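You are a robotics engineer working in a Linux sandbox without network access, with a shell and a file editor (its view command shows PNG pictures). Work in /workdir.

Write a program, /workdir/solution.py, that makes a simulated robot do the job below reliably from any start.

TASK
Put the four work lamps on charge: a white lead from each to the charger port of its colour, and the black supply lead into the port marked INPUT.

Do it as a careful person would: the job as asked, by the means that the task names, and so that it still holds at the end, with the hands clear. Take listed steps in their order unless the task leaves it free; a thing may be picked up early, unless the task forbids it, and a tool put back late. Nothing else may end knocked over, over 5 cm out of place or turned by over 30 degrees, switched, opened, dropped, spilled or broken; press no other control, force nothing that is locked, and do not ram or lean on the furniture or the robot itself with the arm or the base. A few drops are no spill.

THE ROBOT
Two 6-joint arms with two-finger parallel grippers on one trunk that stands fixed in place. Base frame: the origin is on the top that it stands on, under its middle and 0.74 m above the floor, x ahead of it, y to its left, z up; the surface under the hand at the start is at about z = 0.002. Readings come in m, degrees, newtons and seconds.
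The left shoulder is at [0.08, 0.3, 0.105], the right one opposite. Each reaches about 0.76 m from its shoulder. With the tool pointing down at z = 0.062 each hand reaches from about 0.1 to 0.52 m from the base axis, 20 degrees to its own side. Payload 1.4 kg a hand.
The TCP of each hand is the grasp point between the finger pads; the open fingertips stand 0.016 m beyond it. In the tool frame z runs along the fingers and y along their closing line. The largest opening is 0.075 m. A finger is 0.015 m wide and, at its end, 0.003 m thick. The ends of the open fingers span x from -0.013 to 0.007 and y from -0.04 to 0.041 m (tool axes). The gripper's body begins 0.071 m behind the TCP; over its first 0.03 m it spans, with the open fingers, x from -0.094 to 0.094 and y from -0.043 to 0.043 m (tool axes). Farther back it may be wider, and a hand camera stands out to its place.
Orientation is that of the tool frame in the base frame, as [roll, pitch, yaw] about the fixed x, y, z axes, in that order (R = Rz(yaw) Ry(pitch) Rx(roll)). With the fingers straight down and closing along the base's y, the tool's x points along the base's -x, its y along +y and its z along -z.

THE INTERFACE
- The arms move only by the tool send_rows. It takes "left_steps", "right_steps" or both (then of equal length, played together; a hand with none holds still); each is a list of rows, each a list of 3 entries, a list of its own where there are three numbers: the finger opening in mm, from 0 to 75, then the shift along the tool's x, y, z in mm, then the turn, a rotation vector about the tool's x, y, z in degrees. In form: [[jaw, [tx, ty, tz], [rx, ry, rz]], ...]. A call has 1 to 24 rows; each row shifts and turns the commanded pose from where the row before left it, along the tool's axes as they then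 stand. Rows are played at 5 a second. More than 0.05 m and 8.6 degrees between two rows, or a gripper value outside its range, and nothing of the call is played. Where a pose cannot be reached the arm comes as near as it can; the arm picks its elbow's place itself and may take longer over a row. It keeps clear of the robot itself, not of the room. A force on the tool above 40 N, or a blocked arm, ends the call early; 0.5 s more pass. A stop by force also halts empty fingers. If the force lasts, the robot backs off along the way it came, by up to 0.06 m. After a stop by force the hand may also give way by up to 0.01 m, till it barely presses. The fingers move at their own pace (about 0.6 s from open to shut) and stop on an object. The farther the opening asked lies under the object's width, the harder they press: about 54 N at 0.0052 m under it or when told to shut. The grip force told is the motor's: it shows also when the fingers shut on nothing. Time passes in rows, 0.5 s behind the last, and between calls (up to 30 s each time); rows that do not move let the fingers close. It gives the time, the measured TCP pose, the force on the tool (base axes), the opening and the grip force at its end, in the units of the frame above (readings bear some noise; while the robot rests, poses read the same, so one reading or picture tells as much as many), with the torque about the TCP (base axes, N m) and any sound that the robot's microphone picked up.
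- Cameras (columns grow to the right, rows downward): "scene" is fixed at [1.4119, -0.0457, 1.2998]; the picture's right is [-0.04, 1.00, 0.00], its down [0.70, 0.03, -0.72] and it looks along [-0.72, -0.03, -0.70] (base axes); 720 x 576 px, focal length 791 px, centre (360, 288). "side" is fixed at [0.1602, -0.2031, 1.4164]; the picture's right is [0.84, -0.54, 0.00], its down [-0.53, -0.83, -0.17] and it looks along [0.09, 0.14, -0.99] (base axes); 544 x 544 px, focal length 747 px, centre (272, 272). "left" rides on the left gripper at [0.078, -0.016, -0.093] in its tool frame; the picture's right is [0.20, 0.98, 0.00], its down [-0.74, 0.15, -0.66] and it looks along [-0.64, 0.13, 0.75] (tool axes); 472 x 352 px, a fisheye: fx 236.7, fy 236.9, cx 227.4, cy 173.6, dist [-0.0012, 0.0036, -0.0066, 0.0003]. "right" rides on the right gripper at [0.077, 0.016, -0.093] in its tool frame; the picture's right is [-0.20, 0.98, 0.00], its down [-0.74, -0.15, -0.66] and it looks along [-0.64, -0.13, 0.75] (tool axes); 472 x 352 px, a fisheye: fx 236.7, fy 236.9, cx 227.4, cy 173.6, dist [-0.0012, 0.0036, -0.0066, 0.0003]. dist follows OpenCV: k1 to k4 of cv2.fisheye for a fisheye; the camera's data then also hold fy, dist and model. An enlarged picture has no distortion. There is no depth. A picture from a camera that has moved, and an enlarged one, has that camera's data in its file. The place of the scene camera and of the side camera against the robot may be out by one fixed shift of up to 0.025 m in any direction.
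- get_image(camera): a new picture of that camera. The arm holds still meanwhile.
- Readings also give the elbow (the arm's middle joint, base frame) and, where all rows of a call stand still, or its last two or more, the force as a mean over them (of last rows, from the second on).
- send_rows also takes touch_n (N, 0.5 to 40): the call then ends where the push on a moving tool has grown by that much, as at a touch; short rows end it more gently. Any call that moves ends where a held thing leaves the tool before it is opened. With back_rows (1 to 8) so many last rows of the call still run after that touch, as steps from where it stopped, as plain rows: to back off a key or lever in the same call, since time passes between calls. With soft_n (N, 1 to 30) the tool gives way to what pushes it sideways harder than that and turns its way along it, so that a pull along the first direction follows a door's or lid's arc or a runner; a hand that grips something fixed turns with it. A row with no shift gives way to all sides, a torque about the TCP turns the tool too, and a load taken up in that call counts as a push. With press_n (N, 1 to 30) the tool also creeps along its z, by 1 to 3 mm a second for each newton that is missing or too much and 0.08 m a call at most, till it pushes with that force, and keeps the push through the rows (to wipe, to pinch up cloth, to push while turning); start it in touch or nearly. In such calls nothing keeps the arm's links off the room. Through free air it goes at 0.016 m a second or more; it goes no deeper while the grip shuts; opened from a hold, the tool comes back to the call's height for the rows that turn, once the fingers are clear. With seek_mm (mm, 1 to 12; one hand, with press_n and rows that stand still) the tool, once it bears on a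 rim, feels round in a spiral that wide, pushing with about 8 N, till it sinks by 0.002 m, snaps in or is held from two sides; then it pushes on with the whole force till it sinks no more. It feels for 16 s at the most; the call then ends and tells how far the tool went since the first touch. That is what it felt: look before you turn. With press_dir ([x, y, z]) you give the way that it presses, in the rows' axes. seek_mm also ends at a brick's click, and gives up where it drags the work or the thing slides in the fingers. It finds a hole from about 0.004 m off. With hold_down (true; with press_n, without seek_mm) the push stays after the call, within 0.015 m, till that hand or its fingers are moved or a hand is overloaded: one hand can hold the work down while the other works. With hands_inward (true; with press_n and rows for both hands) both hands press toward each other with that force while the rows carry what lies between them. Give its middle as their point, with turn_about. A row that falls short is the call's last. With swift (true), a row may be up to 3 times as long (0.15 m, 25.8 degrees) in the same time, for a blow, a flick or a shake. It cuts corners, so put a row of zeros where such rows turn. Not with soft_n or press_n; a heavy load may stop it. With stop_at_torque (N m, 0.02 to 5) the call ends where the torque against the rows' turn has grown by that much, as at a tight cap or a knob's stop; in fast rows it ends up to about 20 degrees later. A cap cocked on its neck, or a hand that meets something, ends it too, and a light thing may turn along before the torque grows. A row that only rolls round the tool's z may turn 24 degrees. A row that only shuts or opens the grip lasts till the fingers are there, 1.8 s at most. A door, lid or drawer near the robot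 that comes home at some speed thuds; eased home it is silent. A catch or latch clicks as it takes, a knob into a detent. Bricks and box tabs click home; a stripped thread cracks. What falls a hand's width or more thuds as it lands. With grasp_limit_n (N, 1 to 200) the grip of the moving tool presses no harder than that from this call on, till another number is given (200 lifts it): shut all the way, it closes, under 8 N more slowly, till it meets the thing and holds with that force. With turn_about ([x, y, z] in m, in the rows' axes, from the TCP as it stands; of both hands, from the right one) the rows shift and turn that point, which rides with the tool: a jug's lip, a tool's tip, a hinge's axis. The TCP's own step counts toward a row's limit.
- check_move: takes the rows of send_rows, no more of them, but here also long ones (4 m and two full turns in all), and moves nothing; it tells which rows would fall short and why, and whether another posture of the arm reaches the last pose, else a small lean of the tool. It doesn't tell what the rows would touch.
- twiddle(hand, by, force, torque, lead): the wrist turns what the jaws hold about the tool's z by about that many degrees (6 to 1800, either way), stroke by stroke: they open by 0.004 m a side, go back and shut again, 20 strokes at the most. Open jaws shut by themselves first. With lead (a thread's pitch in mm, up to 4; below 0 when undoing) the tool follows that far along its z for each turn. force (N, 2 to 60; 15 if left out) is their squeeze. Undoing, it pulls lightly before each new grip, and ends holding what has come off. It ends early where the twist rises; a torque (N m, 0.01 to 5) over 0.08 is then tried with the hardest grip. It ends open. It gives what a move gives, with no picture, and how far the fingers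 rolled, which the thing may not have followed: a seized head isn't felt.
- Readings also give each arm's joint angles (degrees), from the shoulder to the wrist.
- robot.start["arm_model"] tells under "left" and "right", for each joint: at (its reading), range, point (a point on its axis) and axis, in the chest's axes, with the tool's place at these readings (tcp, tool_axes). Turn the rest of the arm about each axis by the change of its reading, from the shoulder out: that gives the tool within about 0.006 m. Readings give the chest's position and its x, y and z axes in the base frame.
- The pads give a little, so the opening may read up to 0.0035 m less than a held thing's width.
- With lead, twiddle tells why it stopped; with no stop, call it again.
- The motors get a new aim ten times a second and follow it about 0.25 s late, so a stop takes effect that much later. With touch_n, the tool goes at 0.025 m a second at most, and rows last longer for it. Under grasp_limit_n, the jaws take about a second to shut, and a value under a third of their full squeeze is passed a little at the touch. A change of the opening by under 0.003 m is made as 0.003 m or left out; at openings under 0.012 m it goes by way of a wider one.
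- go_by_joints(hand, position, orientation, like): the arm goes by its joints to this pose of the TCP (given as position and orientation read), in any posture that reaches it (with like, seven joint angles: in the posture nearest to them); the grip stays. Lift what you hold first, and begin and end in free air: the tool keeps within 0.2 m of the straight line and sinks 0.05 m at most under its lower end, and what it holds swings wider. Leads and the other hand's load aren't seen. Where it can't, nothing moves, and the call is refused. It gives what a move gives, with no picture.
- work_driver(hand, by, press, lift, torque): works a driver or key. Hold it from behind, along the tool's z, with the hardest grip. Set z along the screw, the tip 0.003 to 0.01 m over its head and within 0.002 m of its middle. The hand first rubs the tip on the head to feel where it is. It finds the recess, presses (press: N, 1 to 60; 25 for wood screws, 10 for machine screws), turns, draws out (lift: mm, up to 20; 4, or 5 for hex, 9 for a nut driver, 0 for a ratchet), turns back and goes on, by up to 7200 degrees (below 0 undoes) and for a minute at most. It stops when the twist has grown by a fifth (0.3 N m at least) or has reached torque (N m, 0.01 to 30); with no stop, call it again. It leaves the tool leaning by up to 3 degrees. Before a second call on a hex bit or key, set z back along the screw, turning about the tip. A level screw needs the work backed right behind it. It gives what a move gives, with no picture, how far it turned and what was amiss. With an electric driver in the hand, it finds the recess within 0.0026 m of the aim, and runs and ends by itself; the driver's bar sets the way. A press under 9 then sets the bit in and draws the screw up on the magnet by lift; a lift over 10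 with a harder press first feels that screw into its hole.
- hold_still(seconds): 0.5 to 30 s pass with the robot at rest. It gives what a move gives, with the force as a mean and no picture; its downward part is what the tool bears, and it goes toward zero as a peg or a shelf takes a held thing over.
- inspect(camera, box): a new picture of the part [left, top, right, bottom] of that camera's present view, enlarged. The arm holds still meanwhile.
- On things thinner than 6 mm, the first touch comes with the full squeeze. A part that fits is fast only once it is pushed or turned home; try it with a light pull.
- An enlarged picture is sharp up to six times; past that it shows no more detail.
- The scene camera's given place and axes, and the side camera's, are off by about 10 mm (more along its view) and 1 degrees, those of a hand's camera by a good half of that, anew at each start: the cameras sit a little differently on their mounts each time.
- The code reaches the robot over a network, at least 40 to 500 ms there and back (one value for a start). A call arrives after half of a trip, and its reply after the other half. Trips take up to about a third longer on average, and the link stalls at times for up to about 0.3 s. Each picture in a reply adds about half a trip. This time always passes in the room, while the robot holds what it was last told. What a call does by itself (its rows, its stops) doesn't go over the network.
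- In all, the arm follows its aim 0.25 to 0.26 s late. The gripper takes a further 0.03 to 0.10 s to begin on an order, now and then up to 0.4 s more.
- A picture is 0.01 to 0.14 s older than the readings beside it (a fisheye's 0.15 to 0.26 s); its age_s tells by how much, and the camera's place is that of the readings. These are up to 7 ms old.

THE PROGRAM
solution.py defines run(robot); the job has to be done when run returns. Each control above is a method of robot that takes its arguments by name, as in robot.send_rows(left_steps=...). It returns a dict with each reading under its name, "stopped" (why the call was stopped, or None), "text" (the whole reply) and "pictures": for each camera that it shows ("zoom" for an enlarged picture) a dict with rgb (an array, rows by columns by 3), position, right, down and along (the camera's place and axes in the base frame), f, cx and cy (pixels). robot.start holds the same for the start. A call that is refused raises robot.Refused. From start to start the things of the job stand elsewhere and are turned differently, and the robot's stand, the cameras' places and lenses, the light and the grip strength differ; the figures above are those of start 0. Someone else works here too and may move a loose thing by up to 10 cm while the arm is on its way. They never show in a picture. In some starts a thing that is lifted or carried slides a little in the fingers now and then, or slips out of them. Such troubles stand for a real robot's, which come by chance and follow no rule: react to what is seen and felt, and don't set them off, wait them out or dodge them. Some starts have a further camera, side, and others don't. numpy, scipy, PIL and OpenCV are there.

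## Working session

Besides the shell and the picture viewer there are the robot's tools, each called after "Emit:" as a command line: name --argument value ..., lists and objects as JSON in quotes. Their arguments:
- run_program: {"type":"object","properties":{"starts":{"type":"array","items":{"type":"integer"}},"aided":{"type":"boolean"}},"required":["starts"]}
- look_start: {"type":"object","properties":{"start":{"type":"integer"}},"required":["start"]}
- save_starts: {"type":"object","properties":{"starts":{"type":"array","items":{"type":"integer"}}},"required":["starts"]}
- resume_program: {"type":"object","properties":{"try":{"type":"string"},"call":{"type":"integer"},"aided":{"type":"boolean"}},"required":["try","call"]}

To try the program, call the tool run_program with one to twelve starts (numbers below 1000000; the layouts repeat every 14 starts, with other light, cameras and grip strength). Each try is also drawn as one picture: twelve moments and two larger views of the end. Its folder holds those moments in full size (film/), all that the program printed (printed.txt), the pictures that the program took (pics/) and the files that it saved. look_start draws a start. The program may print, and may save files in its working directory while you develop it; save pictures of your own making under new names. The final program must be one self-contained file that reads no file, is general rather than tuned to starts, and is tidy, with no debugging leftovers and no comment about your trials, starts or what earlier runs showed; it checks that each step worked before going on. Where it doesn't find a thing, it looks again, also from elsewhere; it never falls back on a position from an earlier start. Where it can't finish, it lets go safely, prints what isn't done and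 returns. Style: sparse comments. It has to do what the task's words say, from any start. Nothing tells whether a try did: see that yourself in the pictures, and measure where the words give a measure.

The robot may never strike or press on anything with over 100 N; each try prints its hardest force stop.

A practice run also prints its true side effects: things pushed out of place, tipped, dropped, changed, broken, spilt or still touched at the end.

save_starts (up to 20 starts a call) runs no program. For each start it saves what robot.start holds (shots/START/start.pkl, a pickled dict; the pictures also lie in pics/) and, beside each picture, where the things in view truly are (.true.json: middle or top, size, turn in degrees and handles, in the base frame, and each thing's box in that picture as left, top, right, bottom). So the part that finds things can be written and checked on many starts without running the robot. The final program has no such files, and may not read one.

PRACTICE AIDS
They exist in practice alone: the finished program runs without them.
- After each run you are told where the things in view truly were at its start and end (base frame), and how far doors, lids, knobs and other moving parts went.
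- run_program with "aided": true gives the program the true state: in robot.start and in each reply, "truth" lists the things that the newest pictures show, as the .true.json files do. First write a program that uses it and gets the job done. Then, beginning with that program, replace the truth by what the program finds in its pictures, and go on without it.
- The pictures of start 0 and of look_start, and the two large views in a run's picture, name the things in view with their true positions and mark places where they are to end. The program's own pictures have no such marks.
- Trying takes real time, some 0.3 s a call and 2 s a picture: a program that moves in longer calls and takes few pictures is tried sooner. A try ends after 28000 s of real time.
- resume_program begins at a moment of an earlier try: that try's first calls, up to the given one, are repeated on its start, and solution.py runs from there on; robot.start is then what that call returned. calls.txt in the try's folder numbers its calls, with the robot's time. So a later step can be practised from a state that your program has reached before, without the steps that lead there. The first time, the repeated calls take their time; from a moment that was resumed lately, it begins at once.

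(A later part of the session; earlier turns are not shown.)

```bash
cd /workdir && sed -n 1140,1520p solution.py
```

```text
    def __init__(self, robot):
        self.arms = {side: Arm(robot, side) for side in ("right", "left")}
        self.busy = None
        self.charger, self.lamps, self.rails, self.ports = None, {}, {}, []
        self.plugs, self.stale = [], True

    def use(self, side):
        """Gives an arm, with the other one out of its way."""
        if self.busy and self.busy.side != side:
            self.busy.travel(self.busy.park)
        self.busy = self.arms[side]
        return self.busy

    def side_of(self, pose):
        return "left" if pose[1, 3] > self.charger.pose[1, 3] else "right"

    def overview(self, side, x, y, z=0.15, yaw=0.0):
        """A wide picture from above, and the ranges of x and y that it covers."""
        arm = self.use(side)
        arm.travel(down_at(x, y, z, yaw), 75)
        ground = frame(yawed(yaw), (x, y + 0.02 * np.sign(arm.park[1, 3]), 0))
        view = arm.look(patch(ground, (-85, 140), (-125, 125), 10))
        corners = patch(ground, (-100, 180), (-170, 170))
        return arm, view, tuple(zip(corners.min(0)[:2], corners.max(0)[:2]))

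    def find_the_charger(self):
        for side, x, y in (("right", 0.26, -0.15), ("right", 0.24, -0.07), ("right", 0.28, -0.23),
                           ("right", 0.21, -0.15), ("left", 0.26, 0.05), ("left", 0.26, 0.2), ("right", 0.26, -0.35)):
            arm, view, area = self.overview(side, x, y, 0.14)
            pose, colours = find_charger(view, label_rows(view, *area, 4))
            if colours:
                self.charger = Charger(arm.trim(view, pose), colours)
                return
        raise Stuck("the charger was not found")

    def find_the_lamps(self, colours):
        """Looks along the row, then behind and in front of it, until these lamps and both rails are known."""
        middle, missing = self.charger.pose[1, 3], set(colours)
        row = [(side, x, middle + sign * y, 0.15, 0.0) for x, spacing in ((0.22, (0.15, 0.29)), (0.25, (0.22, 0.35)))
               for side, sign in (("right", -1), ("left", 1)) for y in spacing]
        behind = [(side, x, sign * y, 0.15, -1.1 * sign) for x, y in ((0.12, 0.07), (0.15, 0.12))
                  for side, sign in (("left", 1), ("right", -1))]
        front = [("left" if y > 0 else "right", 0.31, y, 0.15, 0.0) for y in middle + np.arange(0.35, -0.36, -0.14)]
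        for stand in row[:4] + behind[:1] + row[4:] + behind[1:] + front:
            arm, view, area = self.overview(*stand)
            found, before = find_lamps(view, *area), view.pose
            if found:
                arm.trim(view, min((pose for _, pose in found), key=lambda M: dist(M[:3, 3], before[:3, 3])))
            for colour, pose in found:
                if colour in missing:
                    missing.remove(colour)
                    self.lamps[colour].pose = level(view.pose @ inv(before) @ pose, TOP_Z)
            if arm.side not in self.rails and stand in row:
                self.note_rail(arm.side, view)
            if not missing and len(self.rails) == 2:
                return
        raise Stuck("not all lamps and rails were found")

    def note_rail(self, side, view):
        x, y = self.charger.pose[:2, 3]
        sign = 1 if side == "left" else -1
        rail = find_rail(view, (x - 0.12, x), sorted((y + sign * 0.09, y + sign * 0.45)))
        if rail:
            front, inner = rail[0], rail[1 if sign > 0 else 2]
            if view.sees(apply(inv(view.pose), (front - 0.008, inner - sign * 0.012, RAIL_Z))):
                self.rails[side] = (front, inner)

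    def sight(self, arm, holder, y=0, trim=False):
        """Measures a lamp, or the charger round its port at y, from where the arm stands."""
        for wide in (0, 25):
            if holder is self.charger:
                span = max(-84, y - 84) - wide, min(84, y + 84) + wide
                view = arm.look(patch(holder.pose, (-14 - wide, 14 + wide), span))
                x, middle = holder.pose[:2, 3]
                rows = label_rows(view, (x - 0.05, x + 0.05), (middle - 0.12, middle + 0.12), 2)
                pose = find_charger(view, itertools.chain([holder.pose], rows), holder.colours)[0]
            else:
                view = arm.look(patch(holder.pose, (-36 - wide, 36 + wide), (-46 - wide, 46 + wide)))
                pose = fit_lamp(view, beside(holder.pose))
                if pose is None:
                    pose = dict(find_lamps(view, *around(holder.pose[:3, 3], 0.1))).get(holder.colour)
            if pose is not None:
                holder.pose = arm.trim(view, pose) if trim else pose
                return
        raise Stuck("it is not to be seen where it stood")

    def sight_port(self, arm, port, trim=False):
        self.sight(arm, port.holder, port.y or 0, trim)

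    def visit(self, lamp):
        """Looks at a lamp from close by, and searches for it if it is gone; gives the arm that is there."""
        for _ in range(2):
            arm = self.use(self.side_of(lamp.pose))
            x, y = lamp.pose[:2, 3]
            if x > self.rails[arm.side][0]:
                arm.travel(down_at(x + 0.045, y, 0.1), 75)
            else:
                arm.travel(shift(z=0.055) @ self.lamp_grip(arm, lamp.pose), 75)
            try:
                self.sight(arm, lamp, trim=True)
                return arm
            except Stuck:
                self.find_the_lamps([lamp.colour])
        raise Stuck(f"the {lamp.colour} lamp cannot be made out")

    @staticmethod
    def lamp_grip(arm, pose, aside=0.0):
        """The fingers lie on its front and back, with their tips above the height of a rail."""
        yaw = heading(pose) - np.sign(arm.park[1, 3]) * np.pi / 2
        return down_at(*pose[:2, 3], RAIL_Z + 4 * MM + TIP_Z, yaw) @ shift(aside)

    def solids(self):
        solids = [block(self.charger.pose, (-70, 13), (-85, 85), (-52, 0))]
        return solids + [block(lamp.pose, (-35, 35), (-42, 42), (-52, 0)) for lamp in self.lamps.values()]

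    def plugs_in(self, view, x, y, kinds=tuple(SHAPES), least=LIKELY):
        """The loose plugs in a picture, without what only looks like one on a lamp, the charger or a port."""
        found, covers = find_plugs(view, x, y, kinds, least), list(view.covers)
        seated = [block(port.pose, (-34, 0), (-15, 15), (-4, 4)) for port in self.ports if port.plug]
        for solid in self.solids() + seated:
            view.hide(solid)
        found = [plug for plug in found if view.sees(apply(inv(view.pose) @ plug.pose, (-20 * MM, 0, 0)))]
        view.covers = covers
        return found

    def loose(self):
        if self.stale:
            self.stale = False
            self.scan()
        return [plug for plug in self.plugs if all(port.plug is not plug for port in self.ports)]

    def scan(self):
        """Finds all loose plugs, and by their cords which of them belong together."""
        wanted = {kind: sum(port.kind == kind and not port.plug for port in self.ports) for kind in SHAPES}
        low, high = self.rails["right"][1] - 0.18, self.rails["left"][1] + 0.17
        sightings, gaps, same = [], {}, {}
        for x, z, ys in ((0.3, 0.15, np.linspace(low, high, 7)), (0.22, 0.15, np.linspace(high, low, 6)),
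                         (0.36, 0.12, np.linspace(low - 0.05, high + 0.05, 8))):
            for y in ys:
                _, view, area = self.overview("left" if y > 0 else "right", x, y, z)
                found = self.plugs_in(view, *area)
                sightings += [(plug, view) for plug in found]
                if {"round", "flat"} <= {plug.kind for plug in found}:
                    gaps.update(cord_gaps(view, [plug for plug in found if plug.kind != "black"]))
                same = merged(sightings)
                best = [plug for kind in SHAPES for plug in
                        [p for p in dict.fromkeys(same.values()) if p.kind == kind][:wanted[kind]]]
                sure = len(best) == sum(wanted.values()) and all(plug.merit > LIKELY + 0.06 for plug in best)
                if sure and x != 0.3:
                    break
            if sure:
                break
        known = self.recognise(best)
        self.pair([(known.get(same[a]), known.get(same[b]), gap) for (a, b), gap in gaps.items()])

    def recognise(self, found):
        """Tells which known plug each found one is, taking it that as few as possible have moved."""
        known = {plug: plug for plug in found}
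        for kind in SHAPES:
            old, new = ([plug for plug in plugs if plug.kind == kind] for plugs in (self.loose(), found))
            for a, b in matches(old, new, lambda a, b: np.sqrt(max(dist(a.place, b.place), 0.015))):
                a.pose, a.merit, known[b] = b.pose, b.merit, a
        self.plugs += [plug for plug in found if known[plug] is plug]
        return known

    def pair(self, gaps):
        loose = self.loose()
        free = [plug for plug in loose if plug.mate is None or plug.mate in loose]

        def cost(a, b):
            gap = min([gap for c, d, gap in gaps if (c, d) == (a, b)] + [110])
            return gap + 500 * dist(a.place, b.place) + 20 * dist(a.pose[:2, 0], b.pose[:2, 0]) - 60 * (a.mate is b)

        pairs = matches(*([plug for plug in free if plug.kind == kind] for kind in ("round", "flat")), cost)
        for plug in free:
            plug.mate = None
        for a, b in pairs:
            a.mate, b.mate = b, a

    def socket(self, lamp):
        return next(port for port in self.ports if port.holder is lamp)

    def refind(self, arm, plug):
        """Looks at a plug from above; if it is no longer near where it lay, all plugs are searched anew."""
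        others = [other for other in self.loose() if other.kind == plug.kind and other is not plug]
        yaw = np.clip(wrap(heading(plug.pose) - np.pi), -0.6, 0.6)
        for dx, dy, radius, least in ((0.02, 0, 60, LIKELY), (0.05, 0, 60, LIKELY), (0.03, 0.025, 90, LIKELY - 0.07)):
            arm.travel(down_at(*plug.place, SAFE_Z, yaw) @ shift(-dx, dy), 75)
            view = arm.look(patch(shift(*plug.place), (-radius, radius), (-radius, radius), 7))
            kinds = ["black"] if plug.kind == "black" else ["flat", "round"]
            for seen in self.plugs_in(view, *around(plug.place, (radius + 15) * MM), kinds, least):
                limit = min([(radius - 20) * MM] + [dist(seen.place, other.place) for other in others])
                if seen.kind == plug.kind and dist(seen.place, plug.place) < limit:
                    plug.pose = seen.pose
                    return
        self.stale = True
        raise Stuck("a plug is not where it lay")


def matches(these, those, cost):
    table = np.reshape([cost(a, b) for a in these for b in those], (len(these), len(those)))
    return [(these[i], those[j]) for i, j in zip(*optimize.linear_sum_assignment(table))]


def merged(sightings):
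    """Maps each sighting of a plug to the best sighting of the same plug, best first."""
    same, best = {}, []
    for plug, view in sorted(sightings, key=lambda s: -s[0].merit - 0.12 * (s[0].kind == "flat")):
        twins = [other for other, seen_in in best if seen_in is not view
                 and dist(other.place, plug.place) < (0.042 if other.kind == plug.kind else 0.018)]
        same[plug] = twins[0] if twins else plug
        if not twins:
            best.append((plug, view))
    return same


# ---------------------------------------------------------------- the job

TWISTS = [(-0.33, 0, 0), (0, 0, 0), (0.33, 0, 0), (0, 0, 0)]
ROCKS = [(0, 0, 0.04), (0, 0, -0.04), (0, 0.04, 0), (0, -0.04, 0), (0.04, 0, 0), (-0.04, 0, 0), (0, 0, 0)]
HOME_DEPTH, SEATED_DEPTH, RESTING_DEPTH, FIRM_DEPTH = 8.4, 8.0, 3.6, 2.8
# Where a plug lies in the tool frame when the fingers stand behind it, upright or leaning.
BEHIND = [shift(7.2 * MM, 0, TIP_Z - 12 * MM) @ pitched(pitch) @ frame(rotv(EX * roll)) @ shift(28 * MM) @ HELD
          for roll in (0, 0.22, -0.22, 0.43, -0.43) for pitch in (-0.06, 0.06)]


class Job(Table):
    def __init__(self, robot):
        super().__init__(robot)
        self.held, self.grasp, self.trouble = None, None, None

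    # ---- lamps: each has to stand against a rail, within a lead's length of its port

    def slot(self, lamp):
        """Where a lamp belongs: the lamps on a rail stand in the order of their ports."""
        side = self.side_of(lamp.pose)
        sign, (front, inner) = 1 if side == "left" else -1, self.rails[side]
        row = [other for other in self.lamps.values() if self.side_of(other.pose) == side]
        row.sort(key=lambda other: sign * self.charger.colours.index(other.colour))
        return np.array([front + 0.035, inner + sign * (0.042 + 0.1 * row.index(lamp))])

    def in_row(self, lamp):
        dx, dy = lamp.pose[:2, 3] - self.slot(lamp)
        outward = dy if self.side_of(lamp.pose) == "left" else -dy
        return -0.015 < dx < 0.05 and -0.04 < outward < 0.03 and abs(heading(lamp.pose)) < 0.6

    def settle(self, lamp):
        for _ in range(5):
            arm = self.visit(lamp)
            if lamp.still_backed or (self.socket(lamp).plug and self.in_row(lamp)):
                return
            if self.in_row(lamp):
                self.square(arm, lamp)
            elif not self.clear(self.slot(lamp)):
                self.carry(arm, lamp)
        raise Stuck(f"the {lamp.colour} lamp would not stand against its rail")

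    def square(self, arm, lamp):
        """Pushes a lamp back against its rail with the two open fingers."""
        x, y = apply(lamp.pose, (35 * MM, 0, 0))[:2]
        stop = self.slot(lamp)[0] + 0.035
        start = x + 0.022 + 0.032 * abs(np.sin(heading(lamp.pose)))

        def at(x, z=0.033):
            return down_at(x, y, z) @ pitched(0.14)

        arm.travel(at(start), 56)
        arm.move(at(stop - 0.014), step=0.006, free=False)
        arm.move(at(stop + 0.025), at(stop + 0.03, SAFE_Z), step=0.02, free=False)
        lamp.pose = shift(stop - 0.035, y, TOP_Z)
        self.visit(lamp)
        if abs(lamp.pose[0, 3] + 0.035 - stop) < 0.012 and abs(heading(lamp.pose)) < 0.15:
            lamp.backed = lamp.pose

    def clear(self, slot):
        """Takes plugs out of a lamp's place; tells whether there were any."""
        inside = [plug for plug in self.loose() if (np.abs(plug.place - slot - (0.01, 0)) < (0.065, 0.056)).all()]
        for plug in sorted(inside, key=lambda plug: -abs(plug.place[1] - self.charger.pose[1, 3])):
            self.shove(plug, plug.place + (0.11, 0))
        return bool(inside)

    def free_grip(self, arm, lamp):
        """How far off its middle a lamp has to be gripped for the arm to stay clear of the robot's body."""
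        for play, aside in itertools.product((5 * MM, 0), (0, 0.013, -0.013, 0.024)):
            grip = self.lamp_grip(arm, lamp.pose, aside)
            poses = [grip @ shift(x * play, y * play, play) for x, y in ((1, 0), (0, 1), (-1, 0), (0, -1))]
            if arm.allows([arm.joints(pose)[0] for pose in poses]):
                return aside
        raise Stuck(f"the {lamp.colour} lamp is out of reach")

    def straddle(self, arm, lamp):
        """Lowers the open fingers round a lamp; they have little play, so it goes by stages."""
        aside = self.free_grip(arm, lamp)
        arm.travel(shift(z=0.04) @ self.lamp_grip(arm, lamp.pose, aside), 75)
        for attempt in range(12):
            self.sight(arm, lamp, trim=attempt < 2)
            grip = self.lamp_grip(arm, lamp.pose, aside)
            miss, height = np.abs(offset(grip, arm.pose)[4:]) / MM
            if height < 4:
                return
            goal = 0 if height < 12 else 9 if height < 22 and miss < 1 else 19
            arm.move(shift(z=goal * MM) @ grip, step=0.006, free=goal > 9)
        raise Stuck("the fingers did not get round the lamp")

    def carry(self, arm, lamp):
        goal = self.slot(lamp) + (0.012, 0)
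        for other in self.lamps.values():
            dx, dy = goal - other.pose[:2, 3]
            if other is not lamp and abs(dx) < 0.08 and abs(dy) < 0.1:
                if abs(dy) < 0.07:
                    raise Stuck(f"the {other.colour} lamp is in the way")
                goal[1] += np.sign(dy) * (0.1 - abs(dy))
        self.straddle(arm, lamp)
        hold = inv(arm.pose) @ lamp.pose
        arm.grip(0)
        if not 0.062 < arm.gap < 0.074:
            raise Stuck("the lamp is not in the fingers")
        self.held, self.grasp, lamp.backed = lamp, hold, None
        target = shift(*goal, TOP_Z) @ inv(hold)
        arm.move(shift(z=0.068) @ arm.pose, shift(z=0.068) @ target, step=0.02, free=False)
        lamp.pose = arm.pose @ hold
        self.sight(arm, lamp)
        target = shift(*goal, TOP_Z) @ inv(lamp.pose) @ arm.pose
        arm.move(shift(z=0.04) @ target, step=0.01)
        arm.move(shift(z=0.008) @ target, shift(z=-0.003) @ target, step=0.008, free=False)
        lamp.pose = shift(*goal, TOP_Z)
        arm.grip(75)
        self.held = None
        arm.move(shift(z=0.04) @ arm.pose, step=0.01, free=False)

    # ---- taking plugs

    @staticmethod
    def plug_grip(plug, height=0.0):
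        """The fingers lean with a plug whose tail is lifted."""
        middle = plug.pose @ shift(-GRIP_BACK)
        lean = pitched(np.clip(-np.arcsin(middle[2, 0]), -0.1, 0.22))
        return level(middle, middle[2, 3] + height) @ lean @ shift(GRIP_BACK) @ inv(usual_hold(plug.kind))

    def any_grip(self, arm, plug, height=0.0):
        """A grip that the arm reaches: upright if it can, else leaning or from the other side."""
        grip = self.plug_grip(plug, height)
        for pose in (grip, grip @ frame(yawed(np.pi), (6 * MM, 0, 0))):
            pose = arm.leant(pose)
            if pose is not None:
                return pose
        raise Stuck("a plug lies out of reach")

    def hover(self, arm, plug):
        """Brings the open fingers just over a plug, and measures it from there."""
        arm.travel(self.any_grip(arm, plug, 0.02), SHAPES[plug.kind].width / MM + 11)
        for attempt in range(4):
            view = arm.look(patch(plug.pose, (-40, 18), (-17, 17)))
            for solid in self.solids():
                view.hide(solid)
            pose, share = fit_close(view, plug)
            if share < 0.5:
                if attempt:
                    raise Stuck("a plug cannot be made out")
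                return
            plug.pose = pose
            if abs(offset(self.any_grip(arm, plug), arm.pose)[4]) < 2.5 * MM:
                return
            arm.move(self.any_grip(arm, plug, 0.016), step=0.01)

    def pick(self, arm, plug):
        """Lifts a plug. The fingers narrow above the height of a cord, so as to pinch none that lies beside it."""
        self.refind(arm, plug)
        self.hover(arm, plug)
        grip = self.any_grip(arm, plug)
        for _ in range(3):
            arm.move(shift(z=7.3 * MM) @ grip, step=0.008)
            if abs(arm.pose[2, 3] - grip[2, 3] - 7.3 * MM) < 1.3 * MM:
                break
        arm.grip(SHAPES[plug.kind].width / MM + 1.2)
        arm.move(shift(z=-5 * MM) @ grip, step=0.008, free=False)
        arm.grip(0)
        if arm.gap < 0.0055:
            raise Stuck("the fingers missed a plug")
        self.held, self.grasp = plug, inv(shift(z=arm.pose[2, 3] - grip[2, 3]) @ grip) @ plug.pose
        arm.move(shift(z=0.012) @ arm.pose, self.any_grip(arm, plug, 0.055), step=0.012, free=False)
```

```bash
cd /workdir && sed -n 1520,1887p solution.py
```

```text
        arm.move(shift(z=0.012) @ arm.pose, self.any_grip(arm, plug, 0.055), step=0.012, free=False)

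    def hold_of(self, arm, guess, droop=0.33):
        """Measures how the plug sits in the fingers; None unless it sits well enough to be pushed in."""
        kind = self.held.kind
        if arm.gap < 0.004:
            raise Stuck("a plug slipped out")
        view = arm.look(patch(arm.pose @ guess, (-20, 18), (-14, 14)))
        for solid in self.solids():
            view.hide(solid[4:])
        hold, share = fit_held(view, arm.mount, kind, guess, 0.003)
        off = offset(usual_hold(kind) @ shift(-GRIP_BACK), hold @ shift(-GRIP_BACK))
        good = (share > 0.6 and abs(arm.gap + 1.5 * MM - SHAPES[kind].width) < 1.5 * MM
                and abs(off[3]) < 6 * MM and -2.8 * MM < off[5] < 8 * MM and -0.14 < off[1] < droop)
        return hold if good else None

    def lay(self, arm, taker, near, lane=(0, 0)):
        """Puts the held plug on a bare spot near a place, off a lane of y, where the taker can pick it up well."""
        plug = self.held
        low, high = self.rails["right"][1] - 0.2, self.rails["left"][1] + 0.2
        places = np.stack(np.meshgrid(np.arange(0.31, 0.385, 0.01), np.arange(low, high, 0.01)), -1).reshape(-1, 2)
        places = places[(places[:, 1] <= lane[0]) | (places[:, 1] >= lane[1])]
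        for user in {arm, taker}:
            places = places[dist(places, user.points[0, :2]) < 0.415]
        near = places[np.argmin(dist(places, near))]
        places = places[dist(places, near) < 0.06]
        arm.travel(down_at(near[0] + 0.035, near[1], 0.1))
        view = arm.look(patch(shift(*near), (-90, 70), (-90, 90)))
        cost = 3 * clutter(view, places) + 2 * dist(places, near)
        place = places[np.argmin(cost)]
        middle = shift(*place, TABLE_Z + SHAPES[plug.kind].height / 2)
        for turn in sorted(np.linspace(-np.pi, np.pi, 21), key=abs):
            plug.pose = middle @ frame(yawed(np.pi + turn)) @ shift(GRIP_BACK)
            pose = plug.pose @ inv(self.grasp)
            if arm.reaches(pose, 0.004):
                break
        arm.travel(shift(z=0.015) @ pose)
        arm.move(pose, step=0.008, free=False)
        arm.grip(SHAPES[plug.kind].width / MM + 11)
        self.held = None
        arm.rise()

    def nearest_arm(self, plug):
        return min(self.arms.values(), key=lambda arm: dist(arm.points[0, :2], plug.place))

    def shove(self, plug, near, lane=(0, 0)):
        """Moves a plug out of the way."""
        arm = self.use(self.nearest_arm(plug).side)
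        self.pick(arm, plug)
        self.lay(arm, arm, near, lane)

    def fetch(self, arm, plug):
        """Gets a plug well into this arm's fingers, by way of the other arm or a second grip if need be."""
        for droop in (0.14, 0.2, 0.3, 0.3):
            taker = self.use((arm if arm.reaches(self.plug_grip(plug)) else self.nearest_arm(plug)).side)
            self.pick(taker, plug)
            upright = (np.abs(offset(usual_hold(plug.kind), self.grasp)[:3]) < (0.1, droop, 0.1)).all()
            hold = self.hold_of(arm, self.grasp, droop) if taker is arm and upright else None
            if hold is not None:
                return hold
            self.lay(taker, arm, plug.place)
        raise Stuck("a plug could not be gripped well")

    # ---- plugging in

    def tip(self, arm, port, hold):
        """Looks at the port; gives the held tip's depth in it and its miss sideways and upward, in mm."""
        try:
            self.sight_port(arm, port)
        except Stuck:
            if not port.plug:
                raise
        off = offset(port.pose, arm.pose @ hold @ shift(SHAPES[port.kind].reach))
        return off[3:] / MM

    def line_up(self, arm, port, hold, bias):
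        """Brings the tip just in front of the hole; gives the hold as it is there."""
        hold = self.hold_of(arm, hold)
        if hold is None:
            raise Stuck("a plug shifted in the fingers")
        with contextlib.suppress(Stuck):
            self.tip(arm, port, hold)
        arm.move(port.plug_at(-14, *bias) @ inv(hold), step=0.006)
        self.tip(arm, port, hold)
        arm.move(port.plug_at(-6, *bias) @ inv(hold), step=0.006)
        for _ in range(5):
            tip = self.tip(arm, port, hold)
            if tip[0] > -3.5 and dist(tip[1:], bias) < 0.75:
                break
            arm.move(port.plug_at(-2, *bias) @ inv(hold), step=0.006)
        return hold

    def insert(self, arm, port, hold):
        miss = arm.travel(down_at(port.pose[0, 3] + 0.05, port.pose[1, 3], SAFE_Z))
        self.sight_port(arm, port, trim=True)
        if port.y is None and not port.holder.still_backed:
            raise Stuck("the lamp has been moved")
        ready = port.plug_at(-24) @ inv(hold)
        if min(miss, arm.move(shift(0.002, z=0.02) @ ready, ready)) > 0.012:
            raise Stuck("a cord holds the plug back")
        for bias in ((0, 0), (0, 0.8), (0, -0.8)):
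            hold = self.line_up(arm, port, hold, bias)
            port.plug = self.held
            with contextlib.suppress(Stuck):
                arm.move(port.plug_at(7, *bias) @ inv(hold), step=0.004, free=False)
            if self.press(arm, port, hold):
                return self.let_go(arm, port)
            port.plug = None
            arm.move(port.plug_at(-24) @ inv(hold), step=0.008, free=False)
        raise Stuck("a plug did not find its hole")

    @staticmethod
    def push(arm, port, hold, tip, force, turn):
        """One push, with as much of the force and of the turn as the arm can give there; gives that force or 0."""
        pivot = port.plug_at(tip[0] + 1, *(tip[1:] if tip[0] > 1.2 else (0, 0))) @ shift(7 * MM)
        forces = (force, force - 3) if turn.any() else np.arange(force, 2, -1.5)
        for part, force in itertools.product((1, 0.5) if turn.any() else (0,), forces):
            plug = pivot @ frame(rotv(part * turn)) @ shift(-7 * MM)
            if arm.bear(plug @ inv(hold), force * port.pose[:3, 0], plug[:3, 3]):
                return force
        return 0

    def press(self, arm, port, hold):
        """Pushes ever harder, twisting or rocking a tight plug, until it is home; tells whether it went in at all."""
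        wiggles = itertools.cycle(ROCKS if port.kind == "flat" else TWISTS)
        force, tight, settled, snapped = 5 if self.held else 8, False, 0, False
        tip = self.tip(arm, port, hold)
        for _ in range(24):
            if self.held and arm.gap < 0.004:
                break
            turn = np.array(next(wiggles) if tight and not settled else (0, 0, 0), float)
            given = self.push(arm, port, hold, tip, force, turn)
            if not given and turn.any():
                continue
            tight |= given < force
            force = force if turn.any() else given
            snapped |= "snap" in arm.heard
            before, tip = tip[0], self.tip(arm, port, hold)
            if not given or (force >= 11 and tip[0] < 1.2):
                break
            if self.waits(port) and (force >= 14 or tip[0] > RESTING_DEPTH):
                break
            if snapped or tip[0] > HOME_DEPTH:
                settled += 1
                if not turn.any() and (snapped and tip[0] > HOME_DEPTH or settled > 2):
                    break
            if tip[0] - before < (0.5 if tight else 1.6):
                force = min(force + 3, given + 4.5, 32)
                tight |= force > (14 if port.kind != "flat" else 17 if self.held else 23)
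                if tight and not settled and port.kind == "flat" and self.held and tip[0] > FIRM_DEPTH + 0.7:
                    break
        arm.relax()
        arm.adrift = True
        return snapped or tip[0] > 2

    def let_go(self, arm, port):
        self.held, port.plug.pose = None, port.plug_at(HOME_DEPTH)
        arm.grip(SHAPES[port.kind].width / MM + 8)
        arm.move(shift(z=0.025) @ arm.pose, step=0.008, free=False)

    def seat_in(self, arm, port):
        """How deep (mm) and how far askew a plug sits in the port, or None if there is none."""
        yaw = np.clip(wrap(heading(port.pose) - np.pi), -1.0, 1.0)
        seen, seat = False, None
        for back, aside in ((0.045, 0), (0.06, 0.015), (0.035, -0.015)):
            arm.travel(down_at(*apply(port.pose, (-back, aside, 0))[:2], SAFE_Z, yaw), 70)
            with contextlib.suppress(Stuck):
                self.sight_port(arm, port, trim=True)
                view, seen = arm.look(patch(port.pose, (-48, 12), (-22, 22))), True
                depth, skew, share = fit_seated(view, port.pose, port.kind)
                if share > 0.5:
                    seat = depth, skew
                    if depth > SEATED_DEPTH or aside:
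                        break
        if not seen:
            raise Stuck("a port cannot be made out")
        return seat

    def descend(self, arm, port, depth, hold):
        for height in (28, 21, 0):
            self.sight_port(arm, port)
            arm.move(port.plug_at(depth, 0, height) @ inv(hold), step=0.006, free=height > 0)

    def push_again(self, arm, port, depth):
        arm.jaw = SHAPES[port.kind].width / MM + 10
        self.descend(arm, port, depth, usual_hold(port.kind))
        arm.grip(0)
        self.sight_port(arm, port)
        self.held, self.grasp = port.plug, inv(arm.pose) @ port.plug_at(depth)
        self.press(arm, port, self.grasp)
        self.let_go(arm, port)

    @staticmethod
    def stance(arm, port, depth):
        """How the hand has to lean behind a plug to push it hardest."""
        plug = port.plug_at(depth)
        for force, hold in itertools.product(np.arange(28.5, 17, -1.5), BEHIND):
            if arm.allows([arm.leaning(plug @ inv(hold), force * port.pose[:3, 0], plug[:3, 3])]):
                return hold
        return BEHIND[0]

    def push_from_behind(self, arm, port, depth):
        """A gripped flat plug can jam; pushed by its back, with the fingers astride the cord, it does not."""
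        hold = self.stance(arm, port, depth)
        arm.jaw = 16
        self.descend(arm, port, depth - 4, BEHIND[0])
        arm.grip(8)
        for back in (3, 0.5):
            self.sight_port(arm, port)
            arm.move(port.plug_at(depth - back) @ inv(hold), step=0.006, free=False)
        self.press(arm, port, hold)
        arm.jaw = 14
        arm.move(port.plug_at(depth - 3) @ inv(BEHIND[0]), step=0.008, free=False)

    def confirm(self, port):
        """Looks whether a plug is home, and pushes it again until it is."""
        port.home = False
        for _ in range(3):
            arm = self.visit(port.holder) if port.y is None else self.use(self.arm_for(port).side)
            seat = self.seat_in(arm, port)
            if seat is None:
                port.plug.pose, port.plug = level(port.plug_at(-40), TABLE_Z + 5 * MM), None
                raise Stuck("a plug has come out")
            depth, skew = seat
            port.home = depth >= SEATED_DEPTH
            if port.home or self.waits(port):
                return
            if port.kind == "flat" and depth > FIRM_DEPTH and skew < 0.1:
                self.push_from_behind(arm, port, depth)
            else:
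                self.push_again(arm, port, depth)
        raise Stuck("a plug will not go home")

    def plug_for(self, port):
        """The lamps get the leads in the order in which both lie along the table."""
        plugs = [plug for plug in self.loose() if plug.kind == port.kind]
        if port.lamp:
            plugs = [plug for plug in plugs if plug is self.socket(port.lamp).plug.mate]
        elif port.kind == "round":
            taken = [p for p in self.ports if p.lamp and p.plug]
            plugs = ([p.plug.mate for p in taken if p.lamp is port.holder]
                     or [plug for plug in plugs if plug.mate and all(p.plug is not plug.mate for p in taken)])
            plugs.sort(key=lambda plug: plug.place[1])
            empty = [p for p in self.ports if p.kind == "round" and not p.plug]
            if len(plugs) == len(empty):
                return plugs[sorted(empty, key=lambda p: p.pose[1, 3]).index(port)]
        return min(plugs, key=lambda plug: dist(plug.place, port.pose[:2, 3]), default=None)

    def lane(self, port):
        """The range of y over which the cord will lie once the port is filled."""
        ends = [port.pose[1, 3], (self.socket(port.lamp) if port.lamp else port).pose[1, 3]]
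        return min(ends) - 0.034, max(ends) + 0.034

    def in_the_way(self, port):
        """Plugs that would end under this port's cord, where the fingers would catch it with them."""
        low, high = self.lane(port)
        own = self.plug_for(port)
        return [plug for plug in self.loose() if plug is not own and low < plug.place[1] < high]

    def arm_for(self, port, plug=None):
        if port.y is None:
            return self.arms[self.side_of(port.holder.pose)]
        tool = level(port.pose, port.pose[2, 3]) @ inv(usual_hold(port.kind))
        able = [arm for arm in self.arms.values() if arm.reaches(shift(0.02) @ tool, 0.025)]
        if not able:
            raise Stuck("the port is out of reach")
        return min(able, key=lambda arm: dist(arm.points[0], tool[:3, 3])
                   + (plug is not None and not arm.reaches(self.plug_grip(plug))))

    def serve(self, port):
        if port.plug:
            return self.confirm(port)
        if port.kind != "black":
            self.settle(port.lamp or port.holder)
        plug = self.plug_for(port)
        if plug is None:
            self.stale = True
            raise Stuck("its plug was not found")
        for other in self.in_the_way(port) if port.failures < 3 else []:
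            low, high = self.lane(port)
            toward = other.mate.place[1] if other.mate not in (plug, None) else self.charger.pose[1, 3]
            y = high + 0.025 if toward > (low + high) / 2 else low - 0.025
            self.shove(other, (0.31, y), (low - 0.012, high + 0.012))
        arm = self.arm_for(port, plug)
        self.insert(arm, port, self.fetch(arm, plug))
        self.confirm(port)

    # ---- the whole

    def put_down(self):
        arm, held = self.busy, self.held
        arm.relax()
        if isinstance(held, Plug) and all(port.plug is not held for port in self.ports):
            origin, held.pose = held.place, level(arm.pose @ self.grasp, TABLE_Z + 5 * MM)
            if arm.gap > 0.004:
                if arm.pose[0, 3] < self.charger.pose[0, 3] + 0.06 and 0.025 < arm.pose[2, 3] < 0.06:
                    arm.move(shift(0.022) @ arm.pose, step=0.008, free=False)
                self.lay(arm, arm, origin)
        elif isinstance(held, Lamp):
            held.pose = level(arm.pose @ self.grasp, TOP_Z)
            if arm.gap > 0.05:
                arm.move(shift(z=-0.003) @ held.pose @ inv(self.grasp), step=0.008, free=False)
        self.withdraw()

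    def withdraw(self):
        self.held = None
        self.busy.grip(min(75, self.busy.gap / MM + 10))
        self.busy.rise()

    def attempt(self, step, *args):
        """Tells whether a step came through; if not, the hand is left empty and in free air."""
        for tries, task in enumerate((lambda: step(*args), self.put_down, self.put_down, self.withdraw)):
            try:
                task()
                return tries == 0
            except Exception as trouble:
                self.trouble = trouble
        return False

    def survey(self):
        for side in self.arms:
            self.use(side).calibrate()
        self.find_the_charger()
        self.lamps = {colour: Lamp(colour) for colour in self.charger.colours}
        self.find_the_lamps(self.charger.colours)
        self.ports = [Port("INPUT", "black", self.charger, 0)]
        middle = self.charger.pose[1, 3]
        for lamp in sorted(self.lamps.values(), key=lambda l: (l.pose[1, 3] > middle, abs(self.slot(l)[1] - middle))):
            y = LABELS[self.charger.colours.index(lamp.colour)]
            self.ports += [Port(f"{lamp.colour} lamp", "round", lamp),
                           Port(f"{lamp.colour} port", "flat", self.charger, y, lamp)]

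    def open_ports(self):
        return [port for port in self.ports if not port.home and port.failures < 6
                and (port.lamp is None or self.socket(port.lamp).plug)]

    def waits(self, port):
        """The supply is connected last. Till then its plug rests in the port's mouth, where no cord can bury it."""
        return port.kind == "black" and any(other is not port for other in self.open_ports())

    def fill(self):
        """Serves the ports, first those whose cords will cover no loose plug."""
        while self.open_ports():
            self.attempt(self.loose)
            port = min((port for port in self.open_ports() if not (port.plug and self.waits(port))),
                       key=lambda port: (port.failures > 2, not port.plug and bool(self.in_the_way(port))))
            port.failures += not self.attempt(self.serve, port)

    def work(self):
        self.survey()
        middle = self.charger.pose[1, 3]
        for lamp in sorted(self.lamps.values(), key=lambda l: (not self.in_row(l), -abs(self.slot(l)[1] - middle))):
            self.attempt(self.settle, lamp)
        for _ in range(3):
            self.fill()
            filled = sorted((port for port in self.ports if port.home), key=lambda port: -port.pose[1, 3])
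            if all([self.attempt(self.confirm, port) for port in filled]):
                return
        self.fill()


def run(robot):
    job = Job(robot)
    job.attempt(job.work)
    job.attempt(job.busy.travel, job.busy.park)
    undone = [port.name for port in job.ports if not port.home]
    if undone or not job.ports:
        print(f"Not plugged in: {', '.join(undone) or 'anything'} (last trouble: {job.trouble})")
```

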